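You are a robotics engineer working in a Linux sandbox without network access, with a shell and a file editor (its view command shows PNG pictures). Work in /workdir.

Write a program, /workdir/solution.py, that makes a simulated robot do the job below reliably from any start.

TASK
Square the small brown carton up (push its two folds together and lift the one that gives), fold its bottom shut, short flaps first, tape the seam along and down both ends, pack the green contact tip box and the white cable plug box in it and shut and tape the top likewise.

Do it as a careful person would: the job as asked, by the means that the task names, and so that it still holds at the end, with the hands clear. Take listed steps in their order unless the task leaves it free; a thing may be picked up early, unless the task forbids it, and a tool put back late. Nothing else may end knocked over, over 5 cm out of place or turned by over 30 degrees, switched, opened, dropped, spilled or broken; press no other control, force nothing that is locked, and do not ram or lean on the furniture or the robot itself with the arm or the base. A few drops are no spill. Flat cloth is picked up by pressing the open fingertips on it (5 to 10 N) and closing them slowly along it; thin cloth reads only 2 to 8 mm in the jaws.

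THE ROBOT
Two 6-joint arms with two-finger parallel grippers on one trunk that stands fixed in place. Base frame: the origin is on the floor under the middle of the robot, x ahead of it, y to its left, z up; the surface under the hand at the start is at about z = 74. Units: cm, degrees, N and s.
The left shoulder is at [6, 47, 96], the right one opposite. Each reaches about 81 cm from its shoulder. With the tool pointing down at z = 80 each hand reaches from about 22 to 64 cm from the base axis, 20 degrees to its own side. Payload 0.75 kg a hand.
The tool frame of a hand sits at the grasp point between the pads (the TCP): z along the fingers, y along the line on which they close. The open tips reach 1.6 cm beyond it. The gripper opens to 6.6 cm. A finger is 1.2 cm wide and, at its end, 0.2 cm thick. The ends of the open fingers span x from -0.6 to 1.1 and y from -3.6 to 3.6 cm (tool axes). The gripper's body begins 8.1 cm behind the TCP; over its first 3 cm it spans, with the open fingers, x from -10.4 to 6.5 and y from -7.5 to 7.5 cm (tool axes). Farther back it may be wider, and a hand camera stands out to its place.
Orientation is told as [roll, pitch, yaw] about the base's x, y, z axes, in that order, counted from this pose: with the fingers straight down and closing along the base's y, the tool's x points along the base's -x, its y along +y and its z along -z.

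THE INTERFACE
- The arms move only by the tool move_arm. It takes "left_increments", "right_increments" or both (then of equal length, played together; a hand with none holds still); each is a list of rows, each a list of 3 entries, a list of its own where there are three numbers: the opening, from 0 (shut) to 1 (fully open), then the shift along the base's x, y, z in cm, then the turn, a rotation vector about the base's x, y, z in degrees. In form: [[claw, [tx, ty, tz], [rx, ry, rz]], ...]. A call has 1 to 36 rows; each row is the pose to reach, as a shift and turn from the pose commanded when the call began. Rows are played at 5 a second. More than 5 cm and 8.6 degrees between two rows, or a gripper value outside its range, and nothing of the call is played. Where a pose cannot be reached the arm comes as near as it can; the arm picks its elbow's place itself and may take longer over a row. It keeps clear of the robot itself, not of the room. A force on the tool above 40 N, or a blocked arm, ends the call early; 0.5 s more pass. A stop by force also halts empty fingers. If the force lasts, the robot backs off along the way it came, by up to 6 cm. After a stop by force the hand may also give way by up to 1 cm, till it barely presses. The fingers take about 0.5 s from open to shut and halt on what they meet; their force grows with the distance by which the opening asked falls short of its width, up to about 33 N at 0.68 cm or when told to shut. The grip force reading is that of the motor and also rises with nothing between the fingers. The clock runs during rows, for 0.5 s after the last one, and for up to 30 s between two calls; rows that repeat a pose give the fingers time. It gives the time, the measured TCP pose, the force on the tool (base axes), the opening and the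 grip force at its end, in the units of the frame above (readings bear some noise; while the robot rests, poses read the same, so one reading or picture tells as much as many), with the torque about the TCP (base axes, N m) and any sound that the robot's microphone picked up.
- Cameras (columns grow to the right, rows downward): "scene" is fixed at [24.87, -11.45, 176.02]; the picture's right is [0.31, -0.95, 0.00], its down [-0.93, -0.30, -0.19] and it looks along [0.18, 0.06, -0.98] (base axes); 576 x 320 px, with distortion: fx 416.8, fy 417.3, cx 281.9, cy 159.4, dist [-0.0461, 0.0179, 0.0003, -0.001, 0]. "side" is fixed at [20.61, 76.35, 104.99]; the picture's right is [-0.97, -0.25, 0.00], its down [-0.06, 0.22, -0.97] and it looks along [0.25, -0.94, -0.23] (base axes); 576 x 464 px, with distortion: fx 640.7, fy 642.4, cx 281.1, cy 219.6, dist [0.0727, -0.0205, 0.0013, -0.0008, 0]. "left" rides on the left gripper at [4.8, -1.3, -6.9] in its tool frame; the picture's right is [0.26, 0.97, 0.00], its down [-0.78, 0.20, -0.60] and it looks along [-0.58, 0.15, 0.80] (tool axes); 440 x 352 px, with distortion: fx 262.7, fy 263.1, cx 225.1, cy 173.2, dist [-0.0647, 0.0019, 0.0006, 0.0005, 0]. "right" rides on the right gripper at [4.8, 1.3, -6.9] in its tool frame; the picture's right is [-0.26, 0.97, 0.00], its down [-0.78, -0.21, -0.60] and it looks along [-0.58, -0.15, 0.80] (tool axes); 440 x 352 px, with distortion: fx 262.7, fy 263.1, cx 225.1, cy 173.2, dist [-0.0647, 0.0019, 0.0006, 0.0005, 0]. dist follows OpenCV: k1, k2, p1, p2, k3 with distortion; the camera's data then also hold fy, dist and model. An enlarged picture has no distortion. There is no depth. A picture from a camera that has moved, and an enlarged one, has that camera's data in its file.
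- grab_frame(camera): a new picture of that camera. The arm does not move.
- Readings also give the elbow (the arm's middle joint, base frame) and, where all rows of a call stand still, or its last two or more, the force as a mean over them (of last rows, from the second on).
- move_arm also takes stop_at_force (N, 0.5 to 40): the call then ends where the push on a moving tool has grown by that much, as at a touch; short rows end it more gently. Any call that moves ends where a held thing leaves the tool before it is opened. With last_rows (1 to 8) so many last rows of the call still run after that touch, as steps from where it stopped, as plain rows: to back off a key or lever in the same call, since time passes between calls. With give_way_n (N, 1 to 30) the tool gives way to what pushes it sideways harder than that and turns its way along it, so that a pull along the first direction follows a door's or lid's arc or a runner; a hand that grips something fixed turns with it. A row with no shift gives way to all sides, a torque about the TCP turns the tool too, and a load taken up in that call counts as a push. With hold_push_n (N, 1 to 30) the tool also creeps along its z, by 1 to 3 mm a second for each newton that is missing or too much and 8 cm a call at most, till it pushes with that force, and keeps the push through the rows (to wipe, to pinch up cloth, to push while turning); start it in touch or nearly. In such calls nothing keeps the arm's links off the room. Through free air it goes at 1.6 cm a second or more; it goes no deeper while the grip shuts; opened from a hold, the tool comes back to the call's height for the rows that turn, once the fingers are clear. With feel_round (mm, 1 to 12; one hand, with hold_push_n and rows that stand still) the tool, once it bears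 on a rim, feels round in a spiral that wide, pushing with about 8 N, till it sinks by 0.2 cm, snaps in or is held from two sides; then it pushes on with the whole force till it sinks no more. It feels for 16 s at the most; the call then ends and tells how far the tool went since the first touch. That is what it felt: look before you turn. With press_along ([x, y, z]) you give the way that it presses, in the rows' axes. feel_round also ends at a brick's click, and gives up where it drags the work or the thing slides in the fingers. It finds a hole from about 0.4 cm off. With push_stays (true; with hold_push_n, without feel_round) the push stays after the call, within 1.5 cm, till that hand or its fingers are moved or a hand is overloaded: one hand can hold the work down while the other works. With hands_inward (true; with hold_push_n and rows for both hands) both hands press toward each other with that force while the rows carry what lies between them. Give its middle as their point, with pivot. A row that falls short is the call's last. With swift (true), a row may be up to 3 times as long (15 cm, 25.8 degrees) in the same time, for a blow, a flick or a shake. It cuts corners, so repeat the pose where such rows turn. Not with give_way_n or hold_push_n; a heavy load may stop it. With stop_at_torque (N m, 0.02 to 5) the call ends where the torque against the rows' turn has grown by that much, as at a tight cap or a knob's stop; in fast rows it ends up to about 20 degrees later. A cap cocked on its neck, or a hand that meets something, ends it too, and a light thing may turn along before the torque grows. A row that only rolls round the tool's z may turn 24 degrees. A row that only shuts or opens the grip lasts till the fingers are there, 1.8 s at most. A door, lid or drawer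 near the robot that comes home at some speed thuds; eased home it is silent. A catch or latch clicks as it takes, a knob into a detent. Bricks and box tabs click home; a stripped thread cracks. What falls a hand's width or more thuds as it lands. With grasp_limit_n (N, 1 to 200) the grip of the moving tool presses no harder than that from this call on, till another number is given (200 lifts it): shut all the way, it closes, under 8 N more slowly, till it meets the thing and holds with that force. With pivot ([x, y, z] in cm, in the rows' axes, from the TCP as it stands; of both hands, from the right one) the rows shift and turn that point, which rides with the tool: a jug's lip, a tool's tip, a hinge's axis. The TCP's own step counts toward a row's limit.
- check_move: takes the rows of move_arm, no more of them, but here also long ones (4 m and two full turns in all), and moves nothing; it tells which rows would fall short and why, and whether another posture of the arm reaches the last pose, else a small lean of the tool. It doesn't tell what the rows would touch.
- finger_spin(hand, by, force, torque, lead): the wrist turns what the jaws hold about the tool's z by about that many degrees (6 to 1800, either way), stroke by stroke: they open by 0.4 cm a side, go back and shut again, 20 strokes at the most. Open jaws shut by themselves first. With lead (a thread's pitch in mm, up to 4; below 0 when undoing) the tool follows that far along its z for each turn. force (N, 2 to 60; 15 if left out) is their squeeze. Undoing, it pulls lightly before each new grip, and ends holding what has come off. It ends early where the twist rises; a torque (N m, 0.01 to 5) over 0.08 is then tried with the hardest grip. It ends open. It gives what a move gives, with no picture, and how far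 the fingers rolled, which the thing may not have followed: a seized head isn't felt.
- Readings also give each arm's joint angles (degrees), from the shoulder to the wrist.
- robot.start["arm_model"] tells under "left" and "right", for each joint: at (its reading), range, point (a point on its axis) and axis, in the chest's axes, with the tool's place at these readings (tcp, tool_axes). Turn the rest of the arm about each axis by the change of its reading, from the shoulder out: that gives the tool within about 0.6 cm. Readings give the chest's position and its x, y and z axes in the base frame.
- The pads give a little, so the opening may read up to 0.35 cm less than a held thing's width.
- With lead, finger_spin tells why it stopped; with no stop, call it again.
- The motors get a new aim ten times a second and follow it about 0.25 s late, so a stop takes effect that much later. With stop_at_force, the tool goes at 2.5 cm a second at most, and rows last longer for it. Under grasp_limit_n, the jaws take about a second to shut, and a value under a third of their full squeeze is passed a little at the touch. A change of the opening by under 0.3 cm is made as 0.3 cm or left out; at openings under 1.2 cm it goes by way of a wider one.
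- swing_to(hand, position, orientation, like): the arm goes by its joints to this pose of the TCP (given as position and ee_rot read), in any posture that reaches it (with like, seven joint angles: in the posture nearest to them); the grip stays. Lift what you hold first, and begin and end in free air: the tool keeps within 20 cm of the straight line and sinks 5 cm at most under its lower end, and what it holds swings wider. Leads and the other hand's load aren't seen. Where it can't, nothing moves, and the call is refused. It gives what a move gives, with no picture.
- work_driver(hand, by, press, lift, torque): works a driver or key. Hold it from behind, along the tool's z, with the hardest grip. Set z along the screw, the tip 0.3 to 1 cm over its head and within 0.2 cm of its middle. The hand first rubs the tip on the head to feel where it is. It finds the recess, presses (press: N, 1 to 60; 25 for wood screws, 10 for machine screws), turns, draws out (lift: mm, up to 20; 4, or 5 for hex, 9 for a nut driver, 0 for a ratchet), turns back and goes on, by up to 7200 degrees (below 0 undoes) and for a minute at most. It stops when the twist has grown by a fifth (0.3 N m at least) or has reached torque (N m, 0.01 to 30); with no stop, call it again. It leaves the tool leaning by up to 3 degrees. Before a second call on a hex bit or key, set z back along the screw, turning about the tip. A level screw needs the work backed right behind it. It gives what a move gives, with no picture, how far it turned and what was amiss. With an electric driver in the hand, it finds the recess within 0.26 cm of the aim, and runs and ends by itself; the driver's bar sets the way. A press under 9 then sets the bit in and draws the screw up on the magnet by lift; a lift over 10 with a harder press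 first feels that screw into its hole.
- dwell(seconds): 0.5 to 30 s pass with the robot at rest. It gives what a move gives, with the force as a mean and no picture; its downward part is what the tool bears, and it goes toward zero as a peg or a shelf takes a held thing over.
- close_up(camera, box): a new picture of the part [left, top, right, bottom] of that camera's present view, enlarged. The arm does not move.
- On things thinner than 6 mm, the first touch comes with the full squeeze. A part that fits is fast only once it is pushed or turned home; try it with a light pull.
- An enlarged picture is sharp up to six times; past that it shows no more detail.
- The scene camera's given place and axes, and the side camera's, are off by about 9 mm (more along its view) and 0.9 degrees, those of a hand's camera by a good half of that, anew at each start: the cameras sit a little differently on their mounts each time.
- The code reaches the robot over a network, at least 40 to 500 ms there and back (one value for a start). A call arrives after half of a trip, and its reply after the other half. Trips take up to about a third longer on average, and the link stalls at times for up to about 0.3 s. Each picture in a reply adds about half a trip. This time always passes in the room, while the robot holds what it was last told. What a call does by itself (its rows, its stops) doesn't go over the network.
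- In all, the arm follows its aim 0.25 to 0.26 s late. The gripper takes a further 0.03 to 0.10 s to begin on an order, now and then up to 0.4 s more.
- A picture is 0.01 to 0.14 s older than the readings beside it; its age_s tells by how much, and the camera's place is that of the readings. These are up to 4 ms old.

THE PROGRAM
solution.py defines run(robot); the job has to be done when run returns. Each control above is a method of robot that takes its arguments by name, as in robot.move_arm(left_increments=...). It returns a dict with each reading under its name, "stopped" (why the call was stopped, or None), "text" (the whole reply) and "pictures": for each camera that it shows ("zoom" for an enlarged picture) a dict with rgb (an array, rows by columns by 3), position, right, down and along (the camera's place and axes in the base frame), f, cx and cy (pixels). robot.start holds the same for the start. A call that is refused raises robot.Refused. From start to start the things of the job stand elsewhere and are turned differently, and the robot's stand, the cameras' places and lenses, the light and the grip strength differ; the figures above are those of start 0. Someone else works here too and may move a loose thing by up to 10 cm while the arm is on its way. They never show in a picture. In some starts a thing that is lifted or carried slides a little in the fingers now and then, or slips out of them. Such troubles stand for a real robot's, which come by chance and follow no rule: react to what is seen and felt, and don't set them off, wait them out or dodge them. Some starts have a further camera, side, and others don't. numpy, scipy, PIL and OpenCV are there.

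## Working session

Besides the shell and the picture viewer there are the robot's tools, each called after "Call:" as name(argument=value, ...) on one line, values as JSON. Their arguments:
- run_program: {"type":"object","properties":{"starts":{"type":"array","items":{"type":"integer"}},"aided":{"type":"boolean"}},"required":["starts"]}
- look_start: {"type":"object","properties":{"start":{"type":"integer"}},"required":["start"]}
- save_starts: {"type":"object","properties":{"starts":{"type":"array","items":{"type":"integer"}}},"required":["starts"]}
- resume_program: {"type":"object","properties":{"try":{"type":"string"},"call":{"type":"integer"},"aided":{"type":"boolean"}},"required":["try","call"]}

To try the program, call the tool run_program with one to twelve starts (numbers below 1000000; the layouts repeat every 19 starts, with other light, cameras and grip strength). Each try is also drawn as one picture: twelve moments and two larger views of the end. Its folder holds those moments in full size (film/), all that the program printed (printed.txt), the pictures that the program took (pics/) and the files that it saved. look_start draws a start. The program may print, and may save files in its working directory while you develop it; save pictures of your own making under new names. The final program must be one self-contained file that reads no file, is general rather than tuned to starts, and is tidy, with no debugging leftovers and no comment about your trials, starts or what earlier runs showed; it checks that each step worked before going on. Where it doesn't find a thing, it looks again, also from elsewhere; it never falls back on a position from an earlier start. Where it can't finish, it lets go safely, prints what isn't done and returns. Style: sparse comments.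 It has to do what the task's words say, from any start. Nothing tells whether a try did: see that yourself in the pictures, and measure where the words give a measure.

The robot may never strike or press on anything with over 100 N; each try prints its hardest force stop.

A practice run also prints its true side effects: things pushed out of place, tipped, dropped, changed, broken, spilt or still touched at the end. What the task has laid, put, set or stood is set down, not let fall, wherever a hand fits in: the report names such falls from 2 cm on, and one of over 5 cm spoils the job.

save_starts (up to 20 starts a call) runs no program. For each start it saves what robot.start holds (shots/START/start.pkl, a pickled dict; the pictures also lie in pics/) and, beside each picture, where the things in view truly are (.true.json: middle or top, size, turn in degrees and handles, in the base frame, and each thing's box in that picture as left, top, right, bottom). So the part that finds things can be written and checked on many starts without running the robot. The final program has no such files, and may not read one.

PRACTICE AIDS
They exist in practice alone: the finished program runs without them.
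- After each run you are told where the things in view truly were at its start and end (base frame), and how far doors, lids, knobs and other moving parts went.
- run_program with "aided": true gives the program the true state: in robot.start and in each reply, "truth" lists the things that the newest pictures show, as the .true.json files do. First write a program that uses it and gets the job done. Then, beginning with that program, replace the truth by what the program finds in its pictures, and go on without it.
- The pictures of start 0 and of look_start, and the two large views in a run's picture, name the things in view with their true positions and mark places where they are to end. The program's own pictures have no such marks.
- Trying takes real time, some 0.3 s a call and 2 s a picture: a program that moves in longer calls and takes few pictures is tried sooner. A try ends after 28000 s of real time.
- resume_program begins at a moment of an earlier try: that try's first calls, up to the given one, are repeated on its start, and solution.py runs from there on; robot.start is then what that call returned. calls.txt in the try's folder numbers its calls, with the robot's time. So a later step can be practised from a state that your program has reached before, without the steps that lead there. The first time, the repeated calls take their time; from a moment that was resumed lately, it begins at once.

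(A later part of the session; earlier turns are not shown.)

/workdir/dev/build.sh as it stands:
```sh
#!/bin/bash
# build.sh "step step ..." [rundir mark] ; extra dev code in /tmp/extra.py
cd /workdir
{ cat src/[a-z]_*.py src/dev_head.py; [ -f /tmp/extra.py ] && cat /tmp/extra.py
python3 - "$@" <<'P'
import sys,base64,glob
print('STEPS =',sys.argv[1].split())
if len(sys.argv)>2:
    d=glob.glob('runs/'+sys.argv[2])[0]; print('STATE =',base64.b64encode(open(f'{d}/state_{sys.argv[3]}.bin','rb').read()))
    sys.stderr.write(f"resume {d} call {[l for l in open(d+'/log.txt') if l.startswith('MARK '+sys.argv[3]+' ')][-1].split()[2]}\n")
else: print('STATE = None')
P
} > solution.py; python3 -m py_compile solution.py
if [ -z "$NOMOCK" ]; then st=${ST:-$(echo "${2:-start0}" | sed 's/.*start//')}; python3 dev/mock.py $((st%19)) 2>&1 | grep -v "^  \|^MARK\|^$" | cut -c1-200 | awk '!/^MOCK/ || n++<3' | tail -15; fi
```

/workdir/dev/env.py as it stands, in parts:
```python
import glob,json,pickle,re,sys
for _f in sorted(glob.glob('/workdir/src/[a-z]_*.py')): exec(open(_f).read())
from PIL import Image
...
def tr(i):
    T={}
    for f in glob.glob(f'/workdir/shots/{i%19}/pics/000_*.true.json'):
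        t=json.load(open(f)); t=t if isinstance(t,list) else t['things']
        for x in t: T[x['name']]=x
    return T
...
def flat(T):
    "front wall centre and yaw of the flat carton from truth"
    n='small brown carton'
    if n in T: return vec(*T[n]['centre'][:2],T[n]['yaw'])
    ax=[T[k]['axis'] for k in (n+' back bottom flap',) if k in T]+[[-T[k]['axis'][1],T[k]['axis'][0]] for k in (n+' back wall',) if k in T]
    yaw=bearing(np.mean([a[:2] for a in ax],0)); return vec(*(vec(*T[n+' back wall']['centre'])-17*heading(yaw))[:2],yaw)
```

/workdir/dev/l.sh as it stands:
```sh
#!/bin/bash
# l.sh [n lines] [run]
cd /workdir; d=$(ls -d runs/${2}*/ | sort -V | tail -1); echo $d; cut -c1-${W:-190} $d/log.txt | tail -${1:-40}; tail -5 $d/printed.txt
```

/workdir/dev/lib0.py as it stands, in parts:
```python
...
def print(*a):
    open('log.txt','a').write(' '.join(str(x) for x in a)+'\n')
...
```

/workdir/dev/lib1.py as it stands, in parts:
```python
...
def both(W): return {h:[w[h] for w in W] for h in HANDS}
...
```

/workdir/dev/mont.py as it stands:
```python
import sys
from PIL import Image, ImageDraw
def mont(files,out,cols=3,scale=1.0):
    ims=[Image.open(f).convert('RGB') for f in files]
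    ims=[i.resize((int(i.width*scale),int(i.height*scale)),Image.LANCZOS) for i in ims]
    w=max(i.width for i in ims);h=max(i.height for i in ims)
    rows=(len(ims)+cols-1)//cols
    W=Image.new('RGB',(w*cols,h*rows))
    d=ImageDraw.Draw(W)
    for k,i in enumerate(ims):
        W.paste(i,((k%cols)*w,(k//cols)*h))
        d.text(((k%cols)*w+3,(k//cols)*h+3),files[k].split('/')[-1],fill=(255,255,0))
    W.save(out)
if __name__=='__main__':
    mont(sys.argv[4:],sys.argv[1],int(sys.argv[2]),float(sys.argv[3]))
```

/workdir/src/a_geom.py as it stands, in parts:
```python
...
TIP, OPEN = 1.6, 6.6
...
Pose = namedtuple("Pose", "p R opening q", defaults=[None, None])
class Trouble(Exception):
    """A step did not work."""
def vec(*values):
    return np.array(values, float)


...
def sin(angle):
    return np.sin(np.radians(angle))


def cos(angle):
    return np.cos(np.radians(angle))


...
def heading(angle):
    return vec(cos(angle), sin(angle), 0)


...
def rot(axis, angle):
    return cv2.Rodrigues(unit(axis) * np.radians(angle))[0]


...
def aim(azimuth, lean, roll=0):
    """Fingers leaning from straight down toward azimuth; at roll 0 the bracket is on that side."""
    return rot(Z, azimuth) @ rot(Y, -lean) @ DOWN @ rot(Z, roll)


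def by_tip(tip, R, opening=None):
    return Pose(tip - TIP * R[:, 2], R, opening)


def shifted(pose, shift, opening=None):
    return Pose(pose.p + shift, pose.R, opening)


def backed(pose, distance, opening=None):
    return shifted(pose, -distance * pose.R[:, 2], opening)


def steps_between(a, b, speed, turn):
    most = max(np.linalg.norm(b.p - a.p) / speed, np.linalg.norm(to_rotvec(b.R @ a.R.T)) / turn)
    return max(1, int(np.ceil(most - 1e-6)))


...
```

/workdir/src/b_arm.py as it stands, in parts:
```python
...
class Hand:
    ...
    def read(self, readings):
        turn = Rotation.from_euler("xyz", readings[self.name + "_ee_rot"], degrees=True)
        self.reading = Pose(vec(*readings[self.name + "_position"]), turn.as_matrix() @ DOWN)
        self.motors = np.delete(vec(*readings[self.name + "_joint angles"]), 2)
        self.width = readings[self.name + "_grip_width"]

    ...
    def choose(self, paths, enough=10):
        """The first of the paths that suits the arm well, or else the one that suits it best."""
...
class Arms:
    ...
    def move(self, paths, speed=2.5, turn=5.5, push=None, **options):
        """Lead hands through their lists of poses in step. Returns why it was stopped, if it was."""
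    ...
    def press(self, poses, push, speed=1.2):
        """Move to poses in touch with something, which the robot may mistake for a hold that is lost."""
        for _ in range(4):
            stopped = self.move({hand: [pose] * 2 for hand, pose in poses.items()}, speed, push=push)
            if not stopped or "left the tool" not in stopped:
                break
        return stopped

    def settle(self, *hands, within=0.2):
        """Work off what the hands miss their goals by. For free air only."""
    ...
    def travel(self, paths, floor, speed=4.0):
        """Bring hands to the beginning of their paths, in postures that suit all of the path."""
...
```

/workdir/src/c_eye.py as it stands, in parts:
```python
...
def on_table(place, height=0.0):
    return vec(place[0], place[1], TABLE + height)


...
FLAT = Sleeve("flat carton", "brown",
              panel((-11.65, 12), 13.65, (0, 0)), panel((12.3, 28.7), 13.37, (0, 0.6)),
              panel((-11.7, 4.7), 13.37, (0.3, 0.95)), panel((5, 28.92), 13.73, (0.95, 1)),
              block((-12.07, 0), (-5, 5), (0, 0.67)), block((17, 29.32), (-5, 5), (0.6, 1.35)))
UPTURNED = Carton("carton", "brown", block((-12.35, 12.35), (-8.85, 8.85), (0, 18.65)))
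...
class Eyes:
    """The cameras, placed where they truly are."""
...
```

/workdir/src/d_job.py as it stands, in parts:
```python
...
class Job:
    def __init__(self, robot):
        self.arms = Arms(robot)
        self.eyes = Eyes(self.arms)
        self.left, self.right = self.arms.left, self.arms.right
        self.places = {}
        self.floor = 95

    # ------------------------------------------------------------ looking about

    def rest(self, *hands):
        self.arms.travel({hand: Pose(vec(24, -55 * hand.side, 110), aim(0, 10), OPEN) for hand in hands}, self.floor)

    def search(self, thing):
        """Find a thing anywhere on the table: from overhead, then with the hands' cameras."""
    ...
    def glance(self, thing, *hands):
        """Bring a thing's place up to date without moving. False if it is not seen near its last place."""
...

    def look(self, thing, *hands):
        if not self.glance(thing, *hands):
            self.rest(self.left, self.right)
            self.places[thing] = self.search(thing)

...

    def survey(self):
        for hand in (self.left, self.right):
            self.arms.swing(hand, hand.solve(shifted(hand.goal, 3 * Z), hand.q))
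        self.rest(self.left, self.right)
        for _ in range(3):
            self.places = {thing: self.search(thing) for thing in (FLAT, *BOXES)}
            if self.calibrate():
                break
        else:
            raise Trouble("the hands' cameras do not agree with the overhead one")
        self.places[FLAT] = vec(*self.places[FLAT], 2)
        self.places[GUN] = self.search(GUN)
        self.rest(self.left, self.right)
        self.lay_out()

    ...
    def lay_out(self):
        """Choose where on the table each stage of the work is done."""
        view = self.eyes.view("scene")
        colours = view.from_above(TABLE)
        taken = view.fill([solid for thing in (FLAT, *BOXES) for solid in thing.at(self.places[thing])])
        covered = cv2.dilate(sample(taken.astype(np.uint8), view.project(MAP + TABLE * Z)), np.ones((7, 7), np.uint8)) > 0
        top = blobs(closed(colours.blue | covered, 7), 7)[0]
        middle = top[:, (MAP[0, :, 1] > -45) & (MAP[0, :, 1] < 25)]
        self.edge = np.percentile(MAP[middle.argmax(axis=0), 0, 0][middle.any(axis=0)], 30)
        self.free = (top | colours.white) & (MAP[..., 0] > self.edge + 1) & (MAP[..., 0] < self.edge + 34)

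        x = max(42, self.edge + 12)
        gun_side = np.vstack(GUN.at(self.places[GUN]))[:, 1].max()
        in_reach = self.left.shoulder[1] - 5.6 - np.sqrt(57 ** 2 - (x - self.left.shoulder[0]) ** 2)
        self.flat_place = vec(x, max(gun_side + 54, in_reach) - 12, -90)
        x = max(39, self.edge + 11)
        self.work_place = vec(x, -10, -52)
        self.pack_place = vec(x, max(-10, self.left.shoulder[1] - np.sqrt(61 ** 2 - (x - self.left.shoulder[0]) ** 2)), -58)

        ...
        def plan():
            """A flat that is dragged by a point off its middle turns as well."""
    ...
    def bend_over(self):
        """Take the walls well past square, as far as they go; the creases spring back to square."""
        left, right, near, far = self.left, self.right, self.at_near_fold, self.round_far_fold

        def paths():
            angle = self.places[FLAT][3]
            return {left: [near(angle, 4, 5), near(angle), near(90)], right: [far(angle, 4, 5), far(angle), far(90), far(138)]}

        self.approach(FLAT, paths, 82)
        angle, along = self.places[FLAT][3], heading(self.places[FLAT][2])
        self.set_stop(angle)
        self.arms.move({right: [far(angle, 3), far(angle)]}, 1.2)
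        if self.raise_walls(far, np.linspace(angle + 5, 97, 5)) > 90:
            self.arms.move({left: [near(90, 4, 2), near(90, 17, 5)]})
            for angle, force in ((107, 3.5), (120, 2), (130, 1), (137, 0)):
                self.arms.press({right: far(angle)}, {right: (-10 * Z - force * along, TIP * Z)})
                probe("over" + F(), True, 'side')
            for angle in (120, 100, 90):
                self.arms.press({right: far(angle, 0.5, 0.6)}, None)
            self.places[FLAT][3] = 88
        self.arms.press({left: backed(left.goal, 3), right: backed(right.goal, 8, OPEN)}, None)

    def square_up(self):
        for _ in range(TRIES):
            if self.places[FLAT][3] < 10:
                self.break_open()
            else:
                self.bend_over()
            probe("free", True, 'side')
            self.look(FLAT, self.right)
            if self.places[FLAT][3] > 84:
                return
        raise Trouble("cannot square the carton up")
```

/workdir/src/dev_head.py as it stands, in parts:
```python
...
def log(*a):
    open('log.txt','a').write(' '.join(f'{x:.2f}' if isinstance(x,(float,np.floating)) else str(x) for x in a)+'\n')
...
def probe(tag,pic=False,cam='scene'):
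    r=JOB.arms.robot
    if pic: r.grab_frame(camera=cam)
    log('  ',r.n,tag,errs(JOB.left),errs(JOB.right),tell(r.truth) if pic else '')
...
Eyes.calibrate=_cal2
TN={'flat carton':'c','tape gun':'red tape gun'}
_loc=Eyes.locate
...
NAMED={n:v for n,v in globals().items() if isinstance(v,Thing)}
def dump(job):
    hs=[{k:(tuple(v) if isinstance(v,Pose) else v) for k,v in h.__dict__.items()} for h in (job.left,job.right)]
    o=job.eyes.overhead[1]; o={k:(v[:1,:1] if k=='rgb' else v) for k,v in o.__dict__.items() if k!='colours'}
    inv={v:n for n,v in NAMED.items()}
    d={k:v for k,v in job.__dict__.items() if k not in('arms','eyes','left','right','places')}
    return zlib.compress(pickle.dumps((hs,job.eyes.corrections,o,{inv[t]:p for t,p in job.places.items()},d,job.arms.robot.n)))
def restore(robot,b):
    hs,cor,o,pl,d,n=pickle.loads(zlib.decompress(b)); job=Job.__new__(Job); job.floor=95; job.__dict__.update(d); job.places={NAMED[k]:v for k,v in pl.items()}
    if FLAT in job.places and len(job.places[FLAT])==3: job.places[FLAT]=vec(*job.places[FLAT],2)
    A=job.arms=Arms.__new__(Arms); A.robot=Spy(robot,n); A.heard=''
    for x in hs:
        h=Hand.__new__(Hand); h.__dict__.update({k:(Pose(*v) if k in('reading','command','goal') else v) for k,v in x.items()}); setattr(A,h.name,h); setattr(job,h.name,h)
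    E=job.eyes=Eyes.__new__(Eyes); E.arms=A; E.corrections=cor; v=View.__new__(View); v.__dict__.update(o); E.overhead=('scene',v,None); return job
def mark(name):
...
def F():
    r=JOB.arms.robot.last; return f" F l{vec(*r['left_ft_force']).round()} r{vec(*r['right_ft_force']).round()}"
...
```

```bash
cd /workdir && grep -n "def flapgrip" -A6 runs/020_start0/solution.py; for r in 035 036 037; do echo "=== $r"; sed -n '/^def run/,$p' runs/${r}_start0/solution.py | cut -c1-240 | head -50; done; cut -c1-170 runs/037_start0/printed.txt | head -40; cut -c1-200 runs/037_start0/log.txt | head -50
```

```text
189:def flapgrip(c,M,psi=30,r=7.2,g=0,back=0,s=1,dy=0):
190-    "carton centre c, M = turn from lying pose (tube along +x, bottom at -x)"
191-    R=frame(V(np.cos(np.radians(psi)),s*np.sin(np.radians(psi)),0),x=-s*Y)
192-    return (c+M@(V(-5-r,dy,8.7)-R[:,2]*back),M@R,g)
193-CMD = {"left": [[33.0, 35.0, 100.0], [[-0.241845, 0.707107, 0.664463], [0.241845, 0.707107, -0.664463], [-0.939693, -0.0, -0.34202]], 0], "right": [[47.2961, -3.8462, 81.5733], [[-0.998245, -0.05301, -0.026416], [-0.057558, 0.763135, 0.64367], [-0.013962, 0.644061, -0.764847]], 0.5446293494704992]}
194-
195-N0 = 68
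=== 035
def run(robot):
    b=Bot(robot)
    c=V(43.6,-6.1,92.9); s=hd(130); w=np.cross(Z,s); y=-49; l=-w; F=np.column_stack([s,w,Z])
    d=V(0,-0.11,0); dr=V(-.85,0,1.76)
    def G(a,z,ph):
        p,R,g=gun(V(0,0,0),s,ph); M=Rot.from_rotvec(np.radians(F@dr)).as_matrix()
        return (c+F@(V(a,0,z)+d)+M@p,M@R,0)
    def step(a,z,ph,tag=''):
        q0=joints(b.r,'right'); b.go(right=G(a,z,ph),v=0.5,w=2); b.zoom_at('side',c+s*12-Z*2,30); return gshow(b,(a,z,ph),c,s,q0)
    for a,z,ph in ((14,3,-56),(13.5,4,-58),(12.5,3.5,-58),(11.7,2.5,-58),(11.7,1,-58),(11.7,-0.5,-58)):
        P,M=step(a,z,ph); dr[0]-=0.6*np.degrees(M[2,2]); dr[2]-=0.6*np.degrees(-M[0,2]); d[1]-=0.6*P[1]
    print(d,dr)
    b.mark('down')
    for a,z,ph in ((13,-0.5,-48),(14,-0.5,-38),(15,-0.5,-28),(16,-0.5,-18),(18,-0.5,-8),(20,-0.5,2),(22,-1,5)):
        P,M=step(a,z,ph)
=== 036
def run(robot):
    b=Bot(robot); rng=np.random.default_rng(1); D=[]; h='right'
    b.go(right=(b.cmd[h][0]+Z*20,))
    swing(b,h,*gun(V(46,-34,96),hd(135),-20)[:2],0)
    for i in range(80):
        q=joints(b.r,h)
        for _ in range(300):
            ro=V(rng.uniform(36,52),rng.uniform(-50,-28),rng.uniform(88,100)); p,R,_=gun(ro,hd(rng.uniform(110,160)),rng.uniform(-60,10))
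            R=Rot.from_rotvec(np.radians(rng.uniform(-25,25,3))).as_matrix()@R
            if p[1]>-26 or np.linalg.norm(p-b.cmd[h][0])>18: continue
            r=[x for x in branches(h,[b.cmd[h][:2],(p,R)]) if np.abs(x[3][0]-q).max()<30]
            if r and r[0][0]>10 and r[0][1]>15: break
        else: p,R=b.cmd[h][:2]
        c0=list(b.cmd[h]); b.go(right=(p,R,0),v=1.5,w=4)
        D.append(dict(c0=c0,cmd=list(b.cmd[h]),r={k:v for k,v in b.r.items() if k not in('pictures','truth')}))
        if i%4==0:
            b.grab('scene'); D[-1]['gun']=[x for n,x in things(b).items() if 'gun' in n]
    pickle.dump(D,open('arm.pkl','wb'))
=== 037
def run(robot):
    b=Bot(robot)
    c=V(43.6,-6.1,92.9); s=hd(130); w=np.cross(Z,s); y=-49; l=-w; F=np.column_stack([s,w,Z])
    b.grab('scene'); P,M=gpose(b); Rh=b.ori('right'); rel=(Rh.T@(P-b.pos('right')),Rh.T@M)
    def G(a,z,ph):
        Gm=rot(w,-ph)@np.column_stack([-Z,-s,w]); R=Gm@rel[1].T
        return (c+F@V(a,0,z)-R@rel[0],R,0)
    def step(a,z,ph,fs=0,fz=0):
        q0=joints(b.r,'right'); t=G(a,z,ph); mv(b,right=t,v=0.5,w=2,load=GUNW,push=s*fs+Z*fz,at=ROLLER); b.zoom_at('side',c+s*12-Z*2,30)
        return gshow(b,f"{(a,z,ph,fs,fz)} e{F.T@(b.pos('right')-t[0])}",c,s,q0)
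    for x in ((12,1.4,-56,0,-4),(14.2,0.5,-56),(14.2,-1.5,-56),(13.5,-1.5,-56,-4.5),(13.5,-3.5,-56,-4.5),(13.5,-5.5,-56,-4.5)): step(*x)
    b.mark('down')
    for x in ((13.6,-5,-48),(13.8,-5,-40),(14.5,-5,-32),(15,-5,-24),(16,-5,-16),(17,-5,-8),(19,-5,0),(22,-5,0)): step(*x)
(12, 1.4, -56, 0, -4) e[ 0.07  0.02 -0.61] roller [11.44  0.1   1.55] pitch 59 tilt 1.1 yaw 0.9 N [ 0.26 -0.77  8.32] w 2.2
(14.2, 0.5, -56, 0, 0) e[ 0.09  0.01 -0.14] roller [14.33 -0.02  0.3 ] pitch 56 tilt 0.2 yaw 0.4 N [ 0.52 -0.95  1.5 ] w 2.17
(14.2, -1.5, -56, 0, 0) e[ 0.03 -0.03  0.25] roller [14.11 -0.2  -1.13] pitch 56 tilt -0.7 yaw 0.0 N [-2.78  3.   -0.79] w 2.17
  >> ['heard: rip']
(13.5, -1.5, -56, -4.5, 0) e[-2.   -1.47 -1.58] roller [13.43 -0.16 -4.73] pitch 48 tilt 0.6 yaw -5.8 N [ 7.11 -0.72 -1.48] w 2.35
  >> ['heard: snap']
(13.5, -3.5, -56, -4.5, 0) e[-2.56 -1.6  -0.65] roller [13.51  0.24 -6.05] pitch 46 tilt 0.7 yaw -8.6 N [ 2.89 -1.34 -1.02] w 2.44
(13.5, -5.5, -56, -4.5, 0) e[-2.54 -1.56 -0.39] roller [13.44  0.46 -7.73] pitch 46 tilt 0.8 yaw -9.9 N [-0.53  1.56  0.76] w 2.44
MARK down 221 {"left": [[48.0097, -0.7229, 91.7106], [[-0.085625, 0.994522, 0.059955], [0.814665, 0.104528, -0.570434], [-0.573576, 0.0, -0.819152]], 0], "right": [[29.3634, 14.5218, 101.338], [[0.177
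(13.6, -5, -48, 0, 0) e[ 0.23  0.04 -1.66] roller [16.47  1.82 -7.9 ] pitch 38 tilt 2.9 yaw -7.1 N [ 1.83 -1.6  -1.77] w 2.44
(13.8, -5, -40, 0, 0) e[ 0.05 -0.17 -1.55] roller [16.2   0.95 -7.25] pitch 31 tilt 2.6 yaw -3.2 N [ 2.36 -1.27 -1.32] w 2.41
(14.5, -5, -32, 0, 0) e[ 0.12 -0.09 -1.51] roller [16.57  0.48 -6.72] pitch 25 tilt 1.5 yaw -1.3 N [ 2.29 -1.69 -1.49] w 2.35
(15, -5, -24, 0, 0) e[-0.03 -0.18 -1.34] roller [16.34 -0.34 -6.11] pitch 18 tilt -0.5 yaw 0.4 N [ 2.07 -2.41 -0.48] w 2.32
(16, -5, -16, 0, 0) e[ 0.12 -0.17 -1.19] roller [17.   -0.36 -5.64] pitch 12 tilt -0.8 yaw 1.3 N [ 3.23 -2.03 -1.35] w 2.29
(17, -5, -8, 0, 0) e[ 0.25 -0.09 -0.86] roller [18.13 -0.39 -5.  ] pitch 3 tilt -1.1 yaw 1.4 N [ 1.85 -1.07 -0.24] w 2.29
(19, -5, 0, 0, 0) e[ 0.23 -0.03 -0.61] roller [19.49 -0.31 -4.53] pitch -3 tilt -1.1 yaw 1.2 N [ 1.32 -1.05 -0.07] w 2.23
(22, -5, 0, 0, 0) e[ 0.04  0.09 -0.02] roller [21.68 -1.09 -4.13] pitch -1 tilt -3.8 yaw 1.4 N [-0.78  1.5   0.08] w 2.2
```

```bash
cd /workdir && python3 dev/mont.py m1.png 2 1.0 start0/pics/000_side.png start0/pics/000_scene.png $(ls runs/037_start0/pics/*_side.png | tail -1) $(ls runs/037_start0/pics/*_scene.png | tail -1)
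```

```text
ls: cannot access 'runs/037_start0/pics/*_side.png': No such file or directory
```

View /workdir/m1.png

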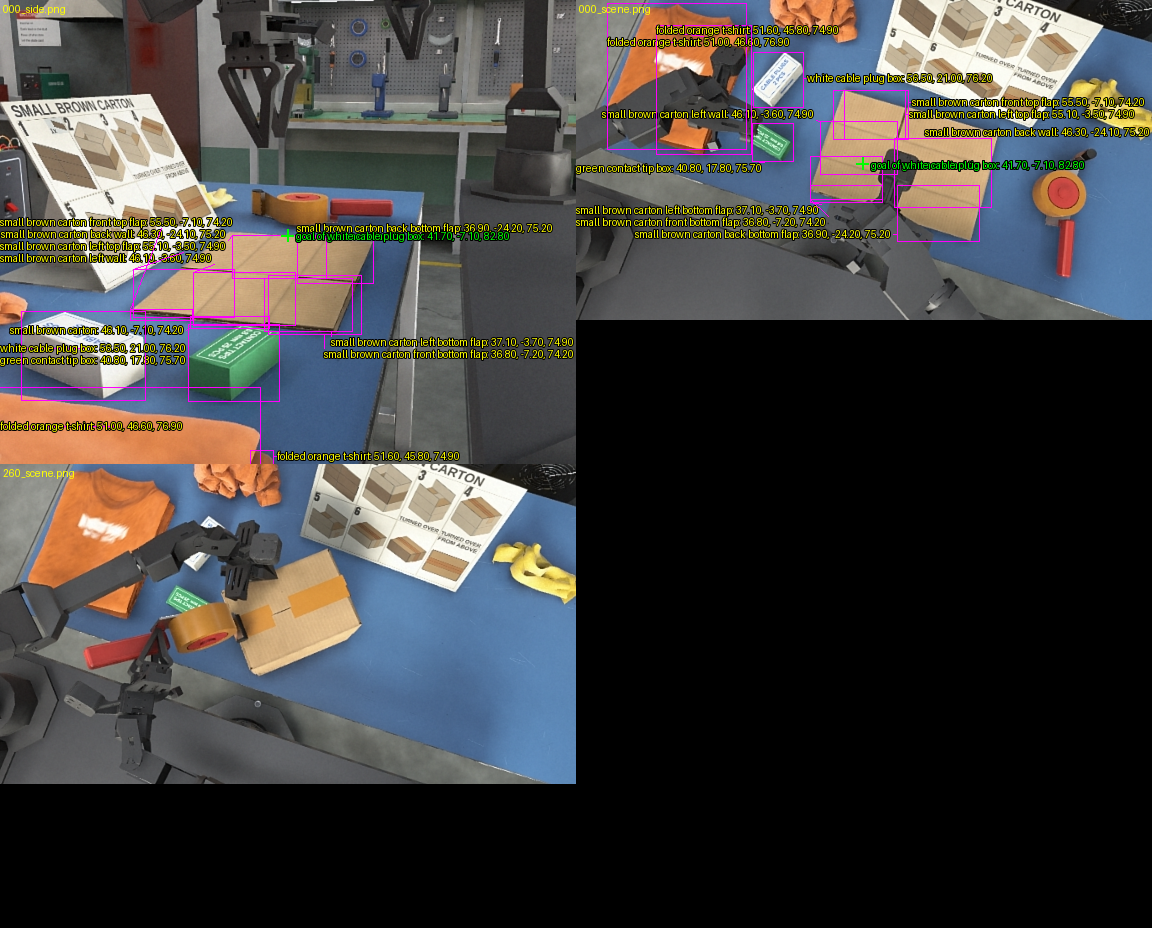

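```bash
cd /workdir
python3 - <<'E'
s=open('/workdir/src/d_job.py').read()
s=s.replace('''            for angle, force in ((107, 3.5), (120, 2), (130, 1), (137, 0)):
                self.arms.press({right: far(angle)}, {right: (-10 * Z - force * along, TIP * Z)})
''','''            for angle, force in ((107, 10), (120, 7), (130, 6), (138, 8)):
                self.arms.press({right: far(angle)}, {right: (-force * Z, TIP * Z)})
''')
s=s.replace("        angle, along = self.places[FLAT][3], heading(self.places[FLAT][2])\n        self.set_stop","        angle = self.places[FLAT][3]\n        self.set_stop")
open('/workdir/src/d_job.py','w').write(s)
E
cat > /tmp/s.py <<'E'
exec(open('/workdir/dev/env.py').read())
EDGE=[27,38,25,36,25,32,27,26,28,33,26,18,27,25,34,26,20,31,27]
def path(c0,y0,w,turn,psi,roll):
    R=aim(psi,90,roll)
    def held(c,M): return Pose(c+M@vec(-12.2,0,8.7),M@R)
    M0=rot(Z,y0+90); c1=vec(w[0],w[1],92)
    P=[backed(held(c0,M0),6)]
    for t in np.linspace(0,1,13):
        tilt=90*min(1,t*1.5); s=np.clip((t-0.25)/0.75,0,1)
        P.append(held(c0+(c1-c0)*vec(s,s,min(1,tilt/30)),rot(Z,turn*s)@M0@rot(Y,tilt)))
    P.append(shifted(P[-1],-4.6*Z)); P.append(backed(P[-1],5))
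    return P
for E in (18,27,33,38):
  for fy in (-16,-8,0):
    c0=vec(max(42,E+12),fy,82.85); w=(max(38,E+11),-15)
    out=[]
    for turn in (24,-156):
        for psi in (15,30,45):
            for roll in (-90,90):
                m,q=HR.plan(path(c0,-90,w,turn,psi,roll)); out.append(f'{m:4.0f}')
    print(E,fy,' '.join(out))
for i in range(19):
    T=tr(i); g=T.get('red tape gun'); print(i,EDGE[i],g and g['centre'][:2],g and g['yaw'],flat(T).round(),end=' | ')
E
python3 /tmp/s.py
```

```text
18 -16   11  -20   17  -35    3 -101   25    4   17   -1 -137 -232
18 -8   -2   -2   17  -35   -5   -5   25    5   20   -1   -5   -5
18 0  -18  -18    3  -35    4  -50   19    5   20   -1    5    1
27 -16   11  -20   17  -35    3 -101   25    4   17   -1 -137 -232
27 -8   -2   -2   17  -35   -5   -5   25    5   20   -1   -5   -5
27 0  -18  -18    3  -35    4  -50   19    5   20   -1    5    1
33 -16  -25  -25  -14  -14   -3   -3   25    3   11   -1 -130 -232
33 -8  -30  -30  -14  -14   -3   -3   25    4   20   -1   -6  -67
33 0  -45  -45  -25  -25   -7   -7    2    2   20   -1    0   -9
38 -16  -55  -55  -47  -47  -38  -38   25    2    5   -3 -124 -124
38 -8  -61  -61  -47  -47  -38  -38    7    3   17   -3 -124 -231
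38 0  -75  -75  -57  -57  -40  -40  -20  -20   18   -3   -2  -51
0 27 None None [ 46.  -7. -90.] | 1 38 None None [ 48.  -9. -72.] | 2 25 [47.9, -60.8] -24.0 [ 46. -27. -94.] | 3 36 None None [ 54. -17. -91.] | 4 25 None None [  42.  -27. -103.] | 5 32 None None [ 51. -16. -90.] | 6 27 None None [  53.  -16. -105.] | 7 26 [53.2, -48.1] 10.0 [ 43. -13. -75.] | 8 28 [46.5, -58.0] 9.0 [ 49. -17. -89.] | 9 33 None None [ 48. -13. -78.] | 10 26 None None [  50.  -15. -103.] | 11 18 None None [ 36.  -7. -84.] | 12 27 None None [ 40. -21. -73.] | 13 25 [48.5, -68.5] -7.0 [ 50. -30. -82.] | 14 34 [51.3, -61.6] 18.0 [ 50. -19. -81.] | 15 26 None None [ 46. -26. -90.] | 16 20 None None [ 34. -23. -85.] | 17 31 [52.0, -57.3] -10.0 [ 50. -22. -84.] | 18 27 None None [ 46. -23. -98.] | 
```

```bash
cd /workdir && python3 - <<'E'
s=open('src/d_job.py').read()
a=s.index('    def look(self, thing'); b=s.index('    def survey')
s=s[:a]+'''    def find(self, thing):
        self.rest(*self.idle)
        self.places[thing] = self.search(thing)

    def look(self, thing, *hands):
        if not self.glance(thing, *hands):
            self.find(thing)

    def approach(self, thing, plan, floor):
        """Bring hands to the start of the paths that plan() gives, with the thing still where they expect it."""
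        trusted, paths = False, plan()
        for _ in range(5):
            self.arms.travel(paths, floor)
            seen = self.glance(thing, *paths)
            if not seen and not trusted:
                self.find(thing)
            last, paths = paths, plan()
            stayed = all(steps_between(last[hand][0], paths[hand][0], 1.8, 6) == 1 for hand in paths)
            if stayed and (seen or trusted):
                return paths
            trusted = stayed
        raise Trouble(f"the {thing.name} does not stay in place")

'''+s[b:]
s=s.replace("        self.floor = 95\n","        self.floor = 95\n        self.idle = [self.left, self.right]\n        self.carton = FLAT\n")
s=s.replace('''        x = max(39, self.edge + 11)
        self.work_place = vec(x, -10, -52)
''','''        x = max(39, self.edge + 11)
        self.work_place = vec(x, -15, -66)
''')
open('src/d_job.py','w').write(s)
open('src/e_flaps.py','w').write('''
    def stand_up(self):
        """Pinch the upper bottom flap and with it turn the carton bottom up, onto the work place."""
        hand = self.right

        def path(turn, slant):
            yaw, poses = self.places[FLAT][2], []
            start, end = on_table(self.places[FLAT], 8.85), on_table(self.work_place, 18)
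            for done in np.linspace(0, 1, 13):
                tilt, over = min(135 * done, 90), max(done - 0.25, 0) / 0.75
                M = rot(Z, yaw + 90 + (self.work_place[2] - yaw + turn) * over) @ rot(Y, tilt)
                middle = start + (end - start) * vec(over, over, min(tilt / 30, 1))
                poses.append(Pose(middle + M @ vec(-12.2, 0, 8.7), M @ aim(slant, 90, -90)))
            return [shifted(backed(poses[0], 5), 1.5 * Z, OPEN), *poses, shifted(poses[-1], -4.6 * Z)]

        self.rest(self.left)
        _, grip, *carry, down = self.approach(FLAT, lambda: {hand: hand.choose(
            path(turn, slant) for turn in (-180, 0) for slant in (25, 15, 35, 45))}, self.floor)[hand]
        self.arms.move({hand: grip}, 1.5)
        self.arms.settle(hand)
        self.arms.grip(hand, 0)
        probe(f"pinched {hand.width}", True, 'side')
        hand.load = (1.1 * Z, 10 * Z)
        self.arms.move({hand: carry})
        probe(f"carried {hand.width}", True, 'side')
        self.arms.move({hand: [down] * 2}, 0.8)
        hand.load = None
        self.arms.grip(hand, 4)
        self.arms.move({hand: backed(down, 6)})
        self.carton, self.floor = UPTURNED, 104
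        self.places[UPTURNED] = vec(*self.work_place, 0, 0, 0)
        self.rest(hand)
        self.look(UPTURNED)

    # ------------------------------------------------------------ folding the flaps

    def on_rim(self, along, across, up):
        """A point told from the middle of the carton's opening: to the right, away and up."""
        place = self.places[self.carton]
        return on_table(place, self.carton.size[2] + up) + rot(Z, place[2]) @ vec(along, across, 0)

    def toward(self, azimuth, lean, roll=0):
        return aim(self.places[self.carton][2] + azimuth, lean, roll)

    def crease_short_flaps(self):
        """Bend both short flaps far in, against each other; they spring back to a little above level."""
        stroke = ((18, 12, 40), (15, 5.5, 40), (8.4, 4.2, 40), (7.2, 0.5, 40), (7.7, -2.5, 35), (8.7, -4.5, 33), (15, 6, 40))

        def path(hand, swing):
            return [by_tip(self.on_rim(hand.side * along, 0, up), self.toward(90 + 90 * hand.side + swing, lean), 0)
                    for along, up, lean in stroke]

        paths = self.approach(self.carton, lambda: {hand: hand.choose(path(hand, swing) for swing in (0, -8, 8, -16, 16))
                                                    for hand in (self.left, self.right)}, self.floor)
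        self.arms.move({hand: path[1] for hand, path in paths.items()})
        self.arms.move({hand: path[2:6] + path[5:6] for hand, path in paths.items()}, 1.2)
        probe("short", True)
        self.arms.move({hand: [path[6], path[0]] for hand, path in paths.items()})
        probe("short", True)
        self.places[self.carton][5] = 73

    def on_long_flap(self, side, angle, slant):
        """The left hand's grip on the end of the far (1) or near (-1) long flap."""
        turn = rot(heading(self.places[self.carton][2]), side * angle)
        return Pose(self.on_rim(-9.3, 8.6 * side, 0) + turn @ (6 * Z), turn @ self.toward(0, slant))

    def over_short_flap(self, side, up, tilt):
        across = heading(self.places[self.carton][2] + 90)
        return by_tip(self.on_rim(5.5 * side, -3.5, up), rot(across, tilt) @ self.toward(-90, 0), 0)

    def crease_long_flap(self, side):
        """Twist a long flap nearly shut. The first one only passes the short flaps if they are held level."""
        left, right = self.left, self.right

        def twist(slant):
            grip = self.on_long_flap(side, 0, slant)
            return [backed(grip, 7, 4.6), grip] + [self.on_long_flap(side, angle, slant) for angle in (25, 40, 60, 80)]

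        def presses(tilt):
            return [self.over_short_flap(end, up, tilt) for end, up in
                    ((0, 12), (-1, 5), (-1, -1.7), (-1, 5), (1, 5), (1, -1.7), (1, 12))]

        _, grip, *turns = self.approach(self.carton, lambda: {left: left.choose(map(twist, (75, 65, 85, 55)))}, self.floor)[left]
        self.arms.move({left: grip}, 1.5)
        self.arms.settle(left)
        self.arms.grip(left, 0)
        probe(f"pinched {left.width}", True)
        if side > 0:
            path = right.choose(map(presses, (10, 20, 0, 30)))
            self.arms.move({left: shifted(turns[0], -Z)}, turn=4)
            self.arms.travel({right: path}, self.floor)
            self.arms.move({right: path[1:6]}, 1.5)
            probe("pressed", True)
            self.arms.move({left: shifted(turns[1], -Z)}, turn=4)
            probe("twisted", True)
            self.arms.move({right: path[6]})
        self.arms.move({left: turns[1:] + turns[-1:]}, turn=4)
        probe("twisted", True)
        self.arms.move({left: turns[-2:0:-1]}, turn=4)
        self.arms.grip(left, 2)
        self.arms.move({left: backed(turns[1], 7)})
        probe("let go", True)
        self.places[self.carton][3 if side > 0 else 4] = 28

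    def fold_long_flaps(self):
        """The right hand leads with the near flap; the left follows with the far one and ends up holding both."""
        left, right = self.left, self.right

        def near(angle, up, swing):
            return by_tip(self.on_rim(5, 6.5 * sin(angle) - 8.5, 6.5 * cos(angle) + 0.3 + up), self.toward(90 + swing, 45), 0)

        def far(angle, up, lean):
            radius = np.interp(angle, (55, 90), (6.2, 5.1))
            return by_tip(self.on_rim(-3, 5.05 - radius * sin(angle), radius * cos(angle) + 0.3 + up), self.toward(0, lean), OPEN)

        leads = ((0, 6), (0, 0), (30, 0), (50, 0), (70, 0), (85, 0), (90, -0.7), (90, -0.7), (90, -0.7))
        follows = ((10, 8), (10, 2), (25, 0), (30, 0), (40, 0), (55, 0), (70, 0), (85, 0), (90, 0))
        paths = self.approach(self.carton, lambda: {
            left: left.choose([far(*step, lean) for step in follows] for lean in (45, 35, 52)),
            right: right.choose([near(*step, swing) for step in leads] for swing in (0, 15, -15, 30))}, self.floor)
        self.arms.move({hand: path[1:] for hand, path in paths.items()}, 1.0)
        self.arms.press({left: left.goal}, {left: (-15 * Z, TIP * Z)})
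        self.arms.move({right: [shifted(right.goal, 4 * Z), paths[right][0]]})
        probe("shut" + F(), True)
        self.places[self.carton][3:] = 90
        self.idle = [right]
''')
s=open('src/dev_head.py').read()
s=s.replace("if k not in('arms','eyes','left','right','places')}","if k not in('arms','eyes','left','right','places')}; d['idle']=[h.name for h in job.idle]; d['carton']=inv[job.carton]")
s=s.replace("    E=job.eyes=Eyes.__new__","    job.idle=[getattr(job,n) for n in d.get('idle',('left','right'))]; job.carton=NAMED[d.get('carton','FLAT')]\n    if 'idle' not in d: job.work_place=vec(job.work_place[0],-15,-66)\n    E=job.eyes=Eyes.__new__")
s=s.replace("TN={'flat carton':'c',","TN={'flat carton':'c','carton':'c',")
open('src/dev_head.py','w').write(s)
E
sed -i 's/^    def square_up/    def square_up/' src/d_job.py; dev/build.sh "stand_up crease_short_flaps crease_long_flap(1) crease_long_flap(-1) fold_long_flaps" 055_start0 lookFLATright; cat dev/mock.py | head -70
```

```text
Traceback (most recent call last):
IndentationError: unexpected indent
"""mock.py start : dry run of solution.py on ideal arms with a flat-shaded static world"""
import sys,os,pickle,json,glob
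os.makedirs('/tmp/mock',exist_ok=True); os.chdir('/tmp/mock'); open('log.txt','w')
exec(open('/workdir/dev/env.py').read())
class Mock:
    class Refused(Exception): pass
    def __init__(s,st):
        s.start=pickle.load(open(f'/workdir/shots/{st}/start.pkl','rb')); s.T=tr(st); s.n=0
        s.h={n:Hand(n,s.start) for n in('left','right')}; s.p={n:h.reading for n,h in s.h.items()}; s.w={n:6.6 for n in s.h}; s.q={n:h.motors for n,h in s.h.items()}
        s.start['truth']=list(s.T.values()); s.rows=0; s.held={}; s.gun=0; s.trace=[]
        s.mount={n:(s.p[n].R.T@View(s.start['pictures'][n]).axes,(View(s.start['pictures'][n]).position-s.p[n].p)@s.p[n].R) for n in s.h}
        s.world=[(c,(205,170,125)) for c in FLAT.at(flat(s.T))]+[(t.at([*s.T[t.name]['centre'][:2],s.T[t.name]['yaw']])[0],c) for t,c in((GREEN_BOX,(60,160,90)),(WHITE_BOX,(235,235,235)))]
        g=s.T.get('red tape gun') or {'centre':[46,-55,77],'yaw':5}; c=vec(*g['centre'])+rot(Z,g['yaw'])@vec(3.45,1.07,0)
        s.world+=[(k,(200,50,50)) for k in GUN.at([c[0],c[1],g['yaw']])]
    def reply(s):
        r={'stopped':None,'text':'','pictures':{}}
        for n,h in s.h.items():
            r[n+'_position']=s.p[n].p; r[n+'_ee_rot']=Rotation.from_matrix(s.p[n].R@DOWN.T).as_euler('xyz',degrees=True)
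            r[n+'_joint angles']=np.insert(s.q[n],2,0); r[n+'_grip_width']=s.w[n]; r[n+'_ft_force']=np.zeros(3); r[n+'_moment']=np.zeros(3); r[n+'_finger_force']=0
        return r
    def move_arm(s,**k):
        for n,h in s.h.items():
            rows=k.get(n+'_increments')
            if not rows: continue
            assert 1<=len(rows)<=36; last=p0=s.p[n]; s.rows+=len(rows)
            for c,t,r in rows:
                P=Pose(p0.p+t,from_rotvec(r)@p0.R); assert steps_between(last,P,5,8.6)==1 and 0<=c<=1.0001; q=h.solve(P,s.q[n]); s.q[n]=s.q[n] if q is None else q
                if q is None or (q<LIMITS[:,0]).any() or (q>LIMITS[:,1]).any(): open('log.txt','a').write(f'MOCK {n} bad pose {P.p} q {q}\n')
                last=P
            s.p[n]=last; s.w[n]=c*6.6
            for i,t in((6,GREEN_BOX),(7,WHITE_BOX)):
                sol,col=s.world[i]
                if s.held.get(i,(None,))[0]==n:
                    s.world[i]=(s.held[i][1]@last.R.T+last.p,col)
                    if c*6.6>t.size[1]: del s.held[i]
                    else: s.w[n]=t.size[1]-.2
                elif c==0 and np.linalg.norm(sol.mean(0)-last.p)<3: s.held[i]=(n,(sol-last.p)@last.R); s.w[n]=t.size[1]-.2
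            if s.w[n]==0 and n=='right' and np.linalg.norm(s.world[-1][0].mean(0)-last.p)<6: s.gun=1
            if c>.5 and n=='right': s.gun=0
            if s.gun and n=='right': s.w[n]=2.17
        return s.reply()
    def swing_to(s,hand,position,orientation,like):
        s.p[hand]=Pose(vec(*position),Rotation.from_euler('xyz',orientation,degrees=True).as_matrix()@DOWN); s.q[hand]=s.h[hand].solve(s.p[hand],np.delete(like,2)); return s.reply()
    def dwell(s,**k): return s.reply()
    def pic(s,cam,box=None):
        p=dict(s.start['pictures'][cam])
        if cam in s.h:
            A=s.p[cam].R@s.mount[cam][0]; p.update(right=A[:,0],down=A[:,1],along=A[:,2],position=s.p[cam].p+s.p[cam].R@s.mount[cam][1])
        if box is not None:
            k=min(576/(box[2]-box[0]),320/(box[3]-box[1])); p.update(f=p['f']*k,fy=None,dist=None,cx=288+(p['cx']-(box[0]+box[2])/2)*k,cy=160+(p['cy']-(box[1]+box[3])/2)*k)
        v=View(p); im=np.zeros_like(p['rgb']); im[:]=(85,120,165)
        im=cv2.resize(im,None,fx=4,fy=4)
        for sol,c in s.world: cv2.fillConvexPoly(im,cv2.convexHull((((v.project(sol)+.5)*4-.5)*16).astype(np.int32)),c,cv2.LINE_8,4)
        p['rgb']=cv2.resize(im,v.size,interpolation=cv2.INTER_AREA); return p
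    def grab_frame(s,camera): return {'pictures':{camera:s.pic(camera)},'text':'','truth':list(s.T.values())}
    def close_up(s,camera,box): return {'pictures':{'zoom':s.pic(camera,box)},'text':'','truth':list(s.T.values())}
if __name__=='__main__':
    for st in sys.argv[1:]:
        G={'MOCK':True,'__name__':'solution'}; exec(open('/workdir/solution.py').read(),G); m=Mock(int(st))
        if G.get('STATE'):
            j=G['restore'](m,G['base64'].b64decode(G['STATE']))
            for h in (j.left,j.right): m.p[h.name]=h.command; m.q[h.name]=h.motors
        G['run'](m); open('log.txt','a').write(f'== {st} rows {m.rows}\n')
    print(open('log.txt').read())resume runs/055_start0 call 135
```

```bash
cd /workdir && sed -i "s|^for _f in sorted(glob.glob('/workdir/src/\[a-z\]_\*.py')): exec(open(_f).read())|exec(''.join(open(_f).read() for _f in sorted(glob.glob('/workdir/src/[a-z]_*.py'))))|" dev/env.py && dev/build.sh "stand_up crease_short_flaps crease_long_flap(1) crease_long_flap(-1) fold_long_flaps" 055_start0 lookFLATright
```

```text
== 0 rows 622resume runs/055_start0 call 135
```

Call:
resume_program(try="055_start0", call=135, aided=true)

```text
start 0: the program ran to its end; ended at 275 s after 31 calls; force stops 0; side effects: none; picture: runs/056_start0/film.png
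truly, at the start (base frame, cm): small brown carton middle [46.1, -7.1, 74.2], turned -90.0 degrees; green contact tip box middle [40.8, 17.8, 75.7], turned 77.0 degrees; small brown carton inside top [41.7, -7.1, 82.8], turned -90.0 degrees; white cable plug box middle [56.5, 21.0, 76.2], turned -20.0 degrees; small brown carton left bottom flap middle [37.1, -3.7, 74.9], turned to 0.0 degrees (shut 90.0, open 0.0); small brown carton left wall middle [46.1, -3.6, 74.9], turned to 2.0 degrees (shut 90.0, open 0.0); small brown carton front bottom flap middle [36.8, -7.2, 74.2], turned to 0.0 degrees (shut 90.0, open 0.0); small brown carton back bottom flap middle [36.9, -24.2, 75.2], turned to 0.0 degrees (shut 90.0, open 0.0); small brown carton left top flap middle [55.1, -3.5, 74.9], turned to 0.0 degrees (shut 90.0, open 0.0); folded orange t-shirt middle [51.0, 46.6, 76.9], turned -89.0 degrees; folded orange t-shirt middle [51.6, 45.8, 74.9], turned -91.0 degrees; small brown carton back wall middle [46.3, -24.1, 75.2], turned to 178.0 degrees (shut 90.0, open 0.0); small brown carton front top flap middle [55.5, -7.1, 74.2], turned to 0.0 degrees (shut 90.0, open 0.0)
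truly, at the end (base frame, cm): small brown carton middle [47.2, -14.1, 87.6], turned 112.0 degrees; green contact tip box middle [35.4, 23.9, 75.7], turned 77.0 degrees; small brown carton inside top [39.2, -17.4, 92.1], turned 112.0 degrees; white cable plug box middle [53.0, 21.6, 76.2], turned -14.0 degrees; small brown carton back bottom flap middle [30.3, -17.9, 97.0], turned to 1.4 degrees (shut 90.0, open 0.0); small brown carton left bottom flap middle [43.3, -27.3, 96.6], turned to 0.0 degrees (shut 90.0, open 0.0); small brown carton back wall middle [30.2, -17.9, 87.6], turned to 100.0 degrees (shut 90.0, open 0.0); small brown carton right bottom flap middle [34.1, -4.7, 96.6], turned to -0.0 degrees (shut 90.0, open 0.0); small brown carton front bottom flap middle [47.2, -14.1, 97.0], turned to 0.1 degrees (shut 90.0, open 0.0); small brown carton left wall middle [43.3, -27.3, 87.6], turned to 80.0 degrees (shut 90.0, open 0.0); small brown carton right wall middle [34.1, -4.7, 87.6], turned to 80.0 degrees (shut 90.0, open 0.0); small brown carton back top flap middle [30.2, -17.9, 78.3], turned to -0.5 degrees (shut 90.0, open 0.0); small brown carton left top flap middle [43.3, -27.3, 78.7], turned to 0.0 degrees (shut 90.0, open 0.0); small brown carton right top flap middle [34.1, -4.7, 78.7], turned to -0.0 degrees (shut 90.0, open 0.0); small brown carton front top flap middle [47.1, -14.1, 78.3], turned to 1.4 degrees (shut 90.0, open 0.0); folded orange t-shirt middle [51.0, 46.6, 76.9], turned -89.0 degrees
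truly, parts that move: small brown carton left bottom flap turns from 90 (shut) to 0 (open) degrees: 0 at the start, 0 to 0 on the way, 0 at the end; small brown carton left wall turns from 90 (shut) to 0 (open) degrees: 2 at the start, 2 to 135 on the way, 80 at the end; small brown carton front bottom flap turns from 90 (shut) to 0 (open) degrees: 0 at the start, 0 to 0.1 on the way, 0.1 at the end; small brown carton back bottom flap turns from 90 (shut) to 0 (open) degrees: 0 at the start, -2.4 to 1.9 on the way, 1.4 at the end; small brown carton left top flap turns from 90 (shut) to 0 (open) degrees: 0 at the start, 0 to 0 on the way, 0 at the end; small brown carton back wall turns from 90 (shut) to 0 (open) degrees: 178 at the start, 45 to 178 on the way, 100 at the end; small brown carton front top flap turns from 90 (shut) to 0 (open) degrees: 0 at the start, 0 to 1.4 on the way, 1.4 at the end; small brown carton back top flap turns from 90 (shut) to 0 (open) degrees: 0 at the start, -0.5 to 0.1 on the way, -0.5 at the end
```

```bash
cd /workdir && W=230 dev/l.sh 50
```

```text
runs/056_start0/
  see 139 flat  None near [ 42.34  -3.61 -89.87  88.34] 
  see 140 flat  [ 42.3   -3.64 -89.86  88.04] [ 0.1  -0.24  0.14]
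   145 pinched 0.26 l[-0.45 -0.22 -0.6 ] r[-0.14  0.27  0.01] W88.0 c:[42.1, -3.3, 74.3] y-90.0 t1
   148 carried 0.26 l[-0.5  -0.21 -0.62] r[-0.37  0.09 -0.28] W83.5 backB:-2 c:[46.7, -13.7, 90.2] y112.0 t85
  see 153 carto None near [ 39. -15. -66.   0.   0.   0.] 
  see 156 carto None near [ 42.33 -22.    10.     0.     0.     0.  ] 
  see 161 carto None near [ 38.   -21.33  20.     0.     0.     0.  ] 
  see 166 carto None near [ 46.67  -9.   -75.     0.     0.     0.  ] 
FAILED cannot find the carton
```

```bash
cd /workdir && cut -c1-200 runs/020_start0/printed.txt | head -12; cut -c1-200 runs/020_start0/log.txt | head -12; cut -c1-200 runs/027_start0/log.txt | head -12; ls runs/056_start0/pics/*.png | xargs -n1 basename | tr '\n' ' '; python3 dev/mont.py m1.png 2 1.0 $(ls runs/056_start0/pics/*.png | sed -n '1,6p')
```

```text
down t=106.2 r p=[49.82 -4.07 98.96] e=[ 0.12 -0.07 -0.54] er=[-0.5  0.4  0. ] F=[ 8.5  4.2 13. ] w=0.26
 T: c:[31.3, -2.9, 87.6] yaw-93.0 tilt90 leftW:86.1 rightW:86.1
rightB [39.2, -16.1, 96.6] [39.2, -16.1, 92.3] [-0.99, 0.13, 0.0]
rightW [39.2, -16.1, 87.6] [30.8, -14.9, 87.6] [0.0, 0.0, 1.0]
backB [48.6, -5.1, 97.0] [48.6, -5.1, 92.7] [-0.06, -1.0, 0.0]
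frontB [31.3, -2.9, 97.0] [31.3, -2.9, 92.7] [0.06, 1.0, 0.0]
leftB [40.7, 8.2, 96.6] [40.7, 8.2, 92.3] [0.99, -0.13, 0.0]
backW [48.6, -5.1, 87.6] [47.7, -17.0, 87.6] [0.0, 0.0, 1.0]
leftW [40.7, 8.2, 87.6] [49.1, 6.9, 87.6] [0.0, 0.0, 1.0]
MARK up 85 {"left": [[32.81, 34.83, 99.27], [[-0.259197, 0.710358, 0.654377], [0.24511, 0.703731, -0.666846], [-0.934204, -0.01245, -0.356521]], 0.0], "right": [[42.0, -28.0, 105.0], [[0.0, -1.0, 0.0]
[(42, 48, 0), (31, 48, 1)]
[(52, 42, 0), (35, 42, 1)]
twist t=154.7 l p=[43.16  3.8  93.52] e=[ 0.08 -0.03 -0.38] er=[0.3 1.4 0.3] F=[ 0.8 -0.9  3.3] w=0.26
 T: backB:73.5 backT:1.5 c:[32.4, -6.3, 87.7] yaw-89.0 tilt90 frontB:-1.3 frontT:-0.7 leftB:88.7 leftW:89.5 rightB:88.9 rightW:89.5
 T: backB:35.4 c:[31.9, -6.0, 87.6] yaw-88.0 tilt90 frontB:-1.3 frontT:1.0 leftB:85.5 leftW:89.7 rightB:86.3 rightW:89.7
 right [(25, 89, 0)]
 T: backB:34.9 backT:0.7 c:[34.3, -14.1, 87.6] yaw-53.0 tilt90 frontB:1.1 leftB:85.5 leftW:89.7 rightB:86.2 rightW:89.7
[41.2  -8.8  92.65] -53.0
MARK yawed 135 {"left": [[38.0, 22.0, 104.0], [[-0.321394, 0.866025, 0.383022], [0.55667, 0.5, -0.663414], [-0.766044, 0.0, -0.642788]], 1], "right": [[34.0, -32.0, 106.0], [[-0.642788, 0.766044, 0.0]
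 left [(41, 27, 0), (-91, 27, 1)]
twist t=189.6 l p=[33.35 -3.1  94.41] e=[-0.11 -0.11  0.51] er=[ 0.8 -2.5 -0.6] F=[-0.5 -0.3  9.6] w=0.35
 T: backB:33.5 c:[37.1, -13.2, 88.5] yaw-48.0 tilt92 frontB:69.3 leftB:88.5 leftW:90.2 rightB:88.7 rightW:90.2
 T: backB:33.5 backT:1.4 c:[36.2, -11.9, 87.6] yaw-51.0 tilt90 frontB:35.0 frontT:1.1 leftB:85.8 leftW:90.0 rightB:85.9 rightW:90.0
[42.9  -6.4  92.65] -51.0
164_right.png 169_right.png 170_zoom.png 175_side.png 179_side.png 185_zoom.png 187_scene.png 188_zoom.png 190_right.png 192_right.png 193_zoom.png 195_right.png 198_right.png 199_zoom.png 
```

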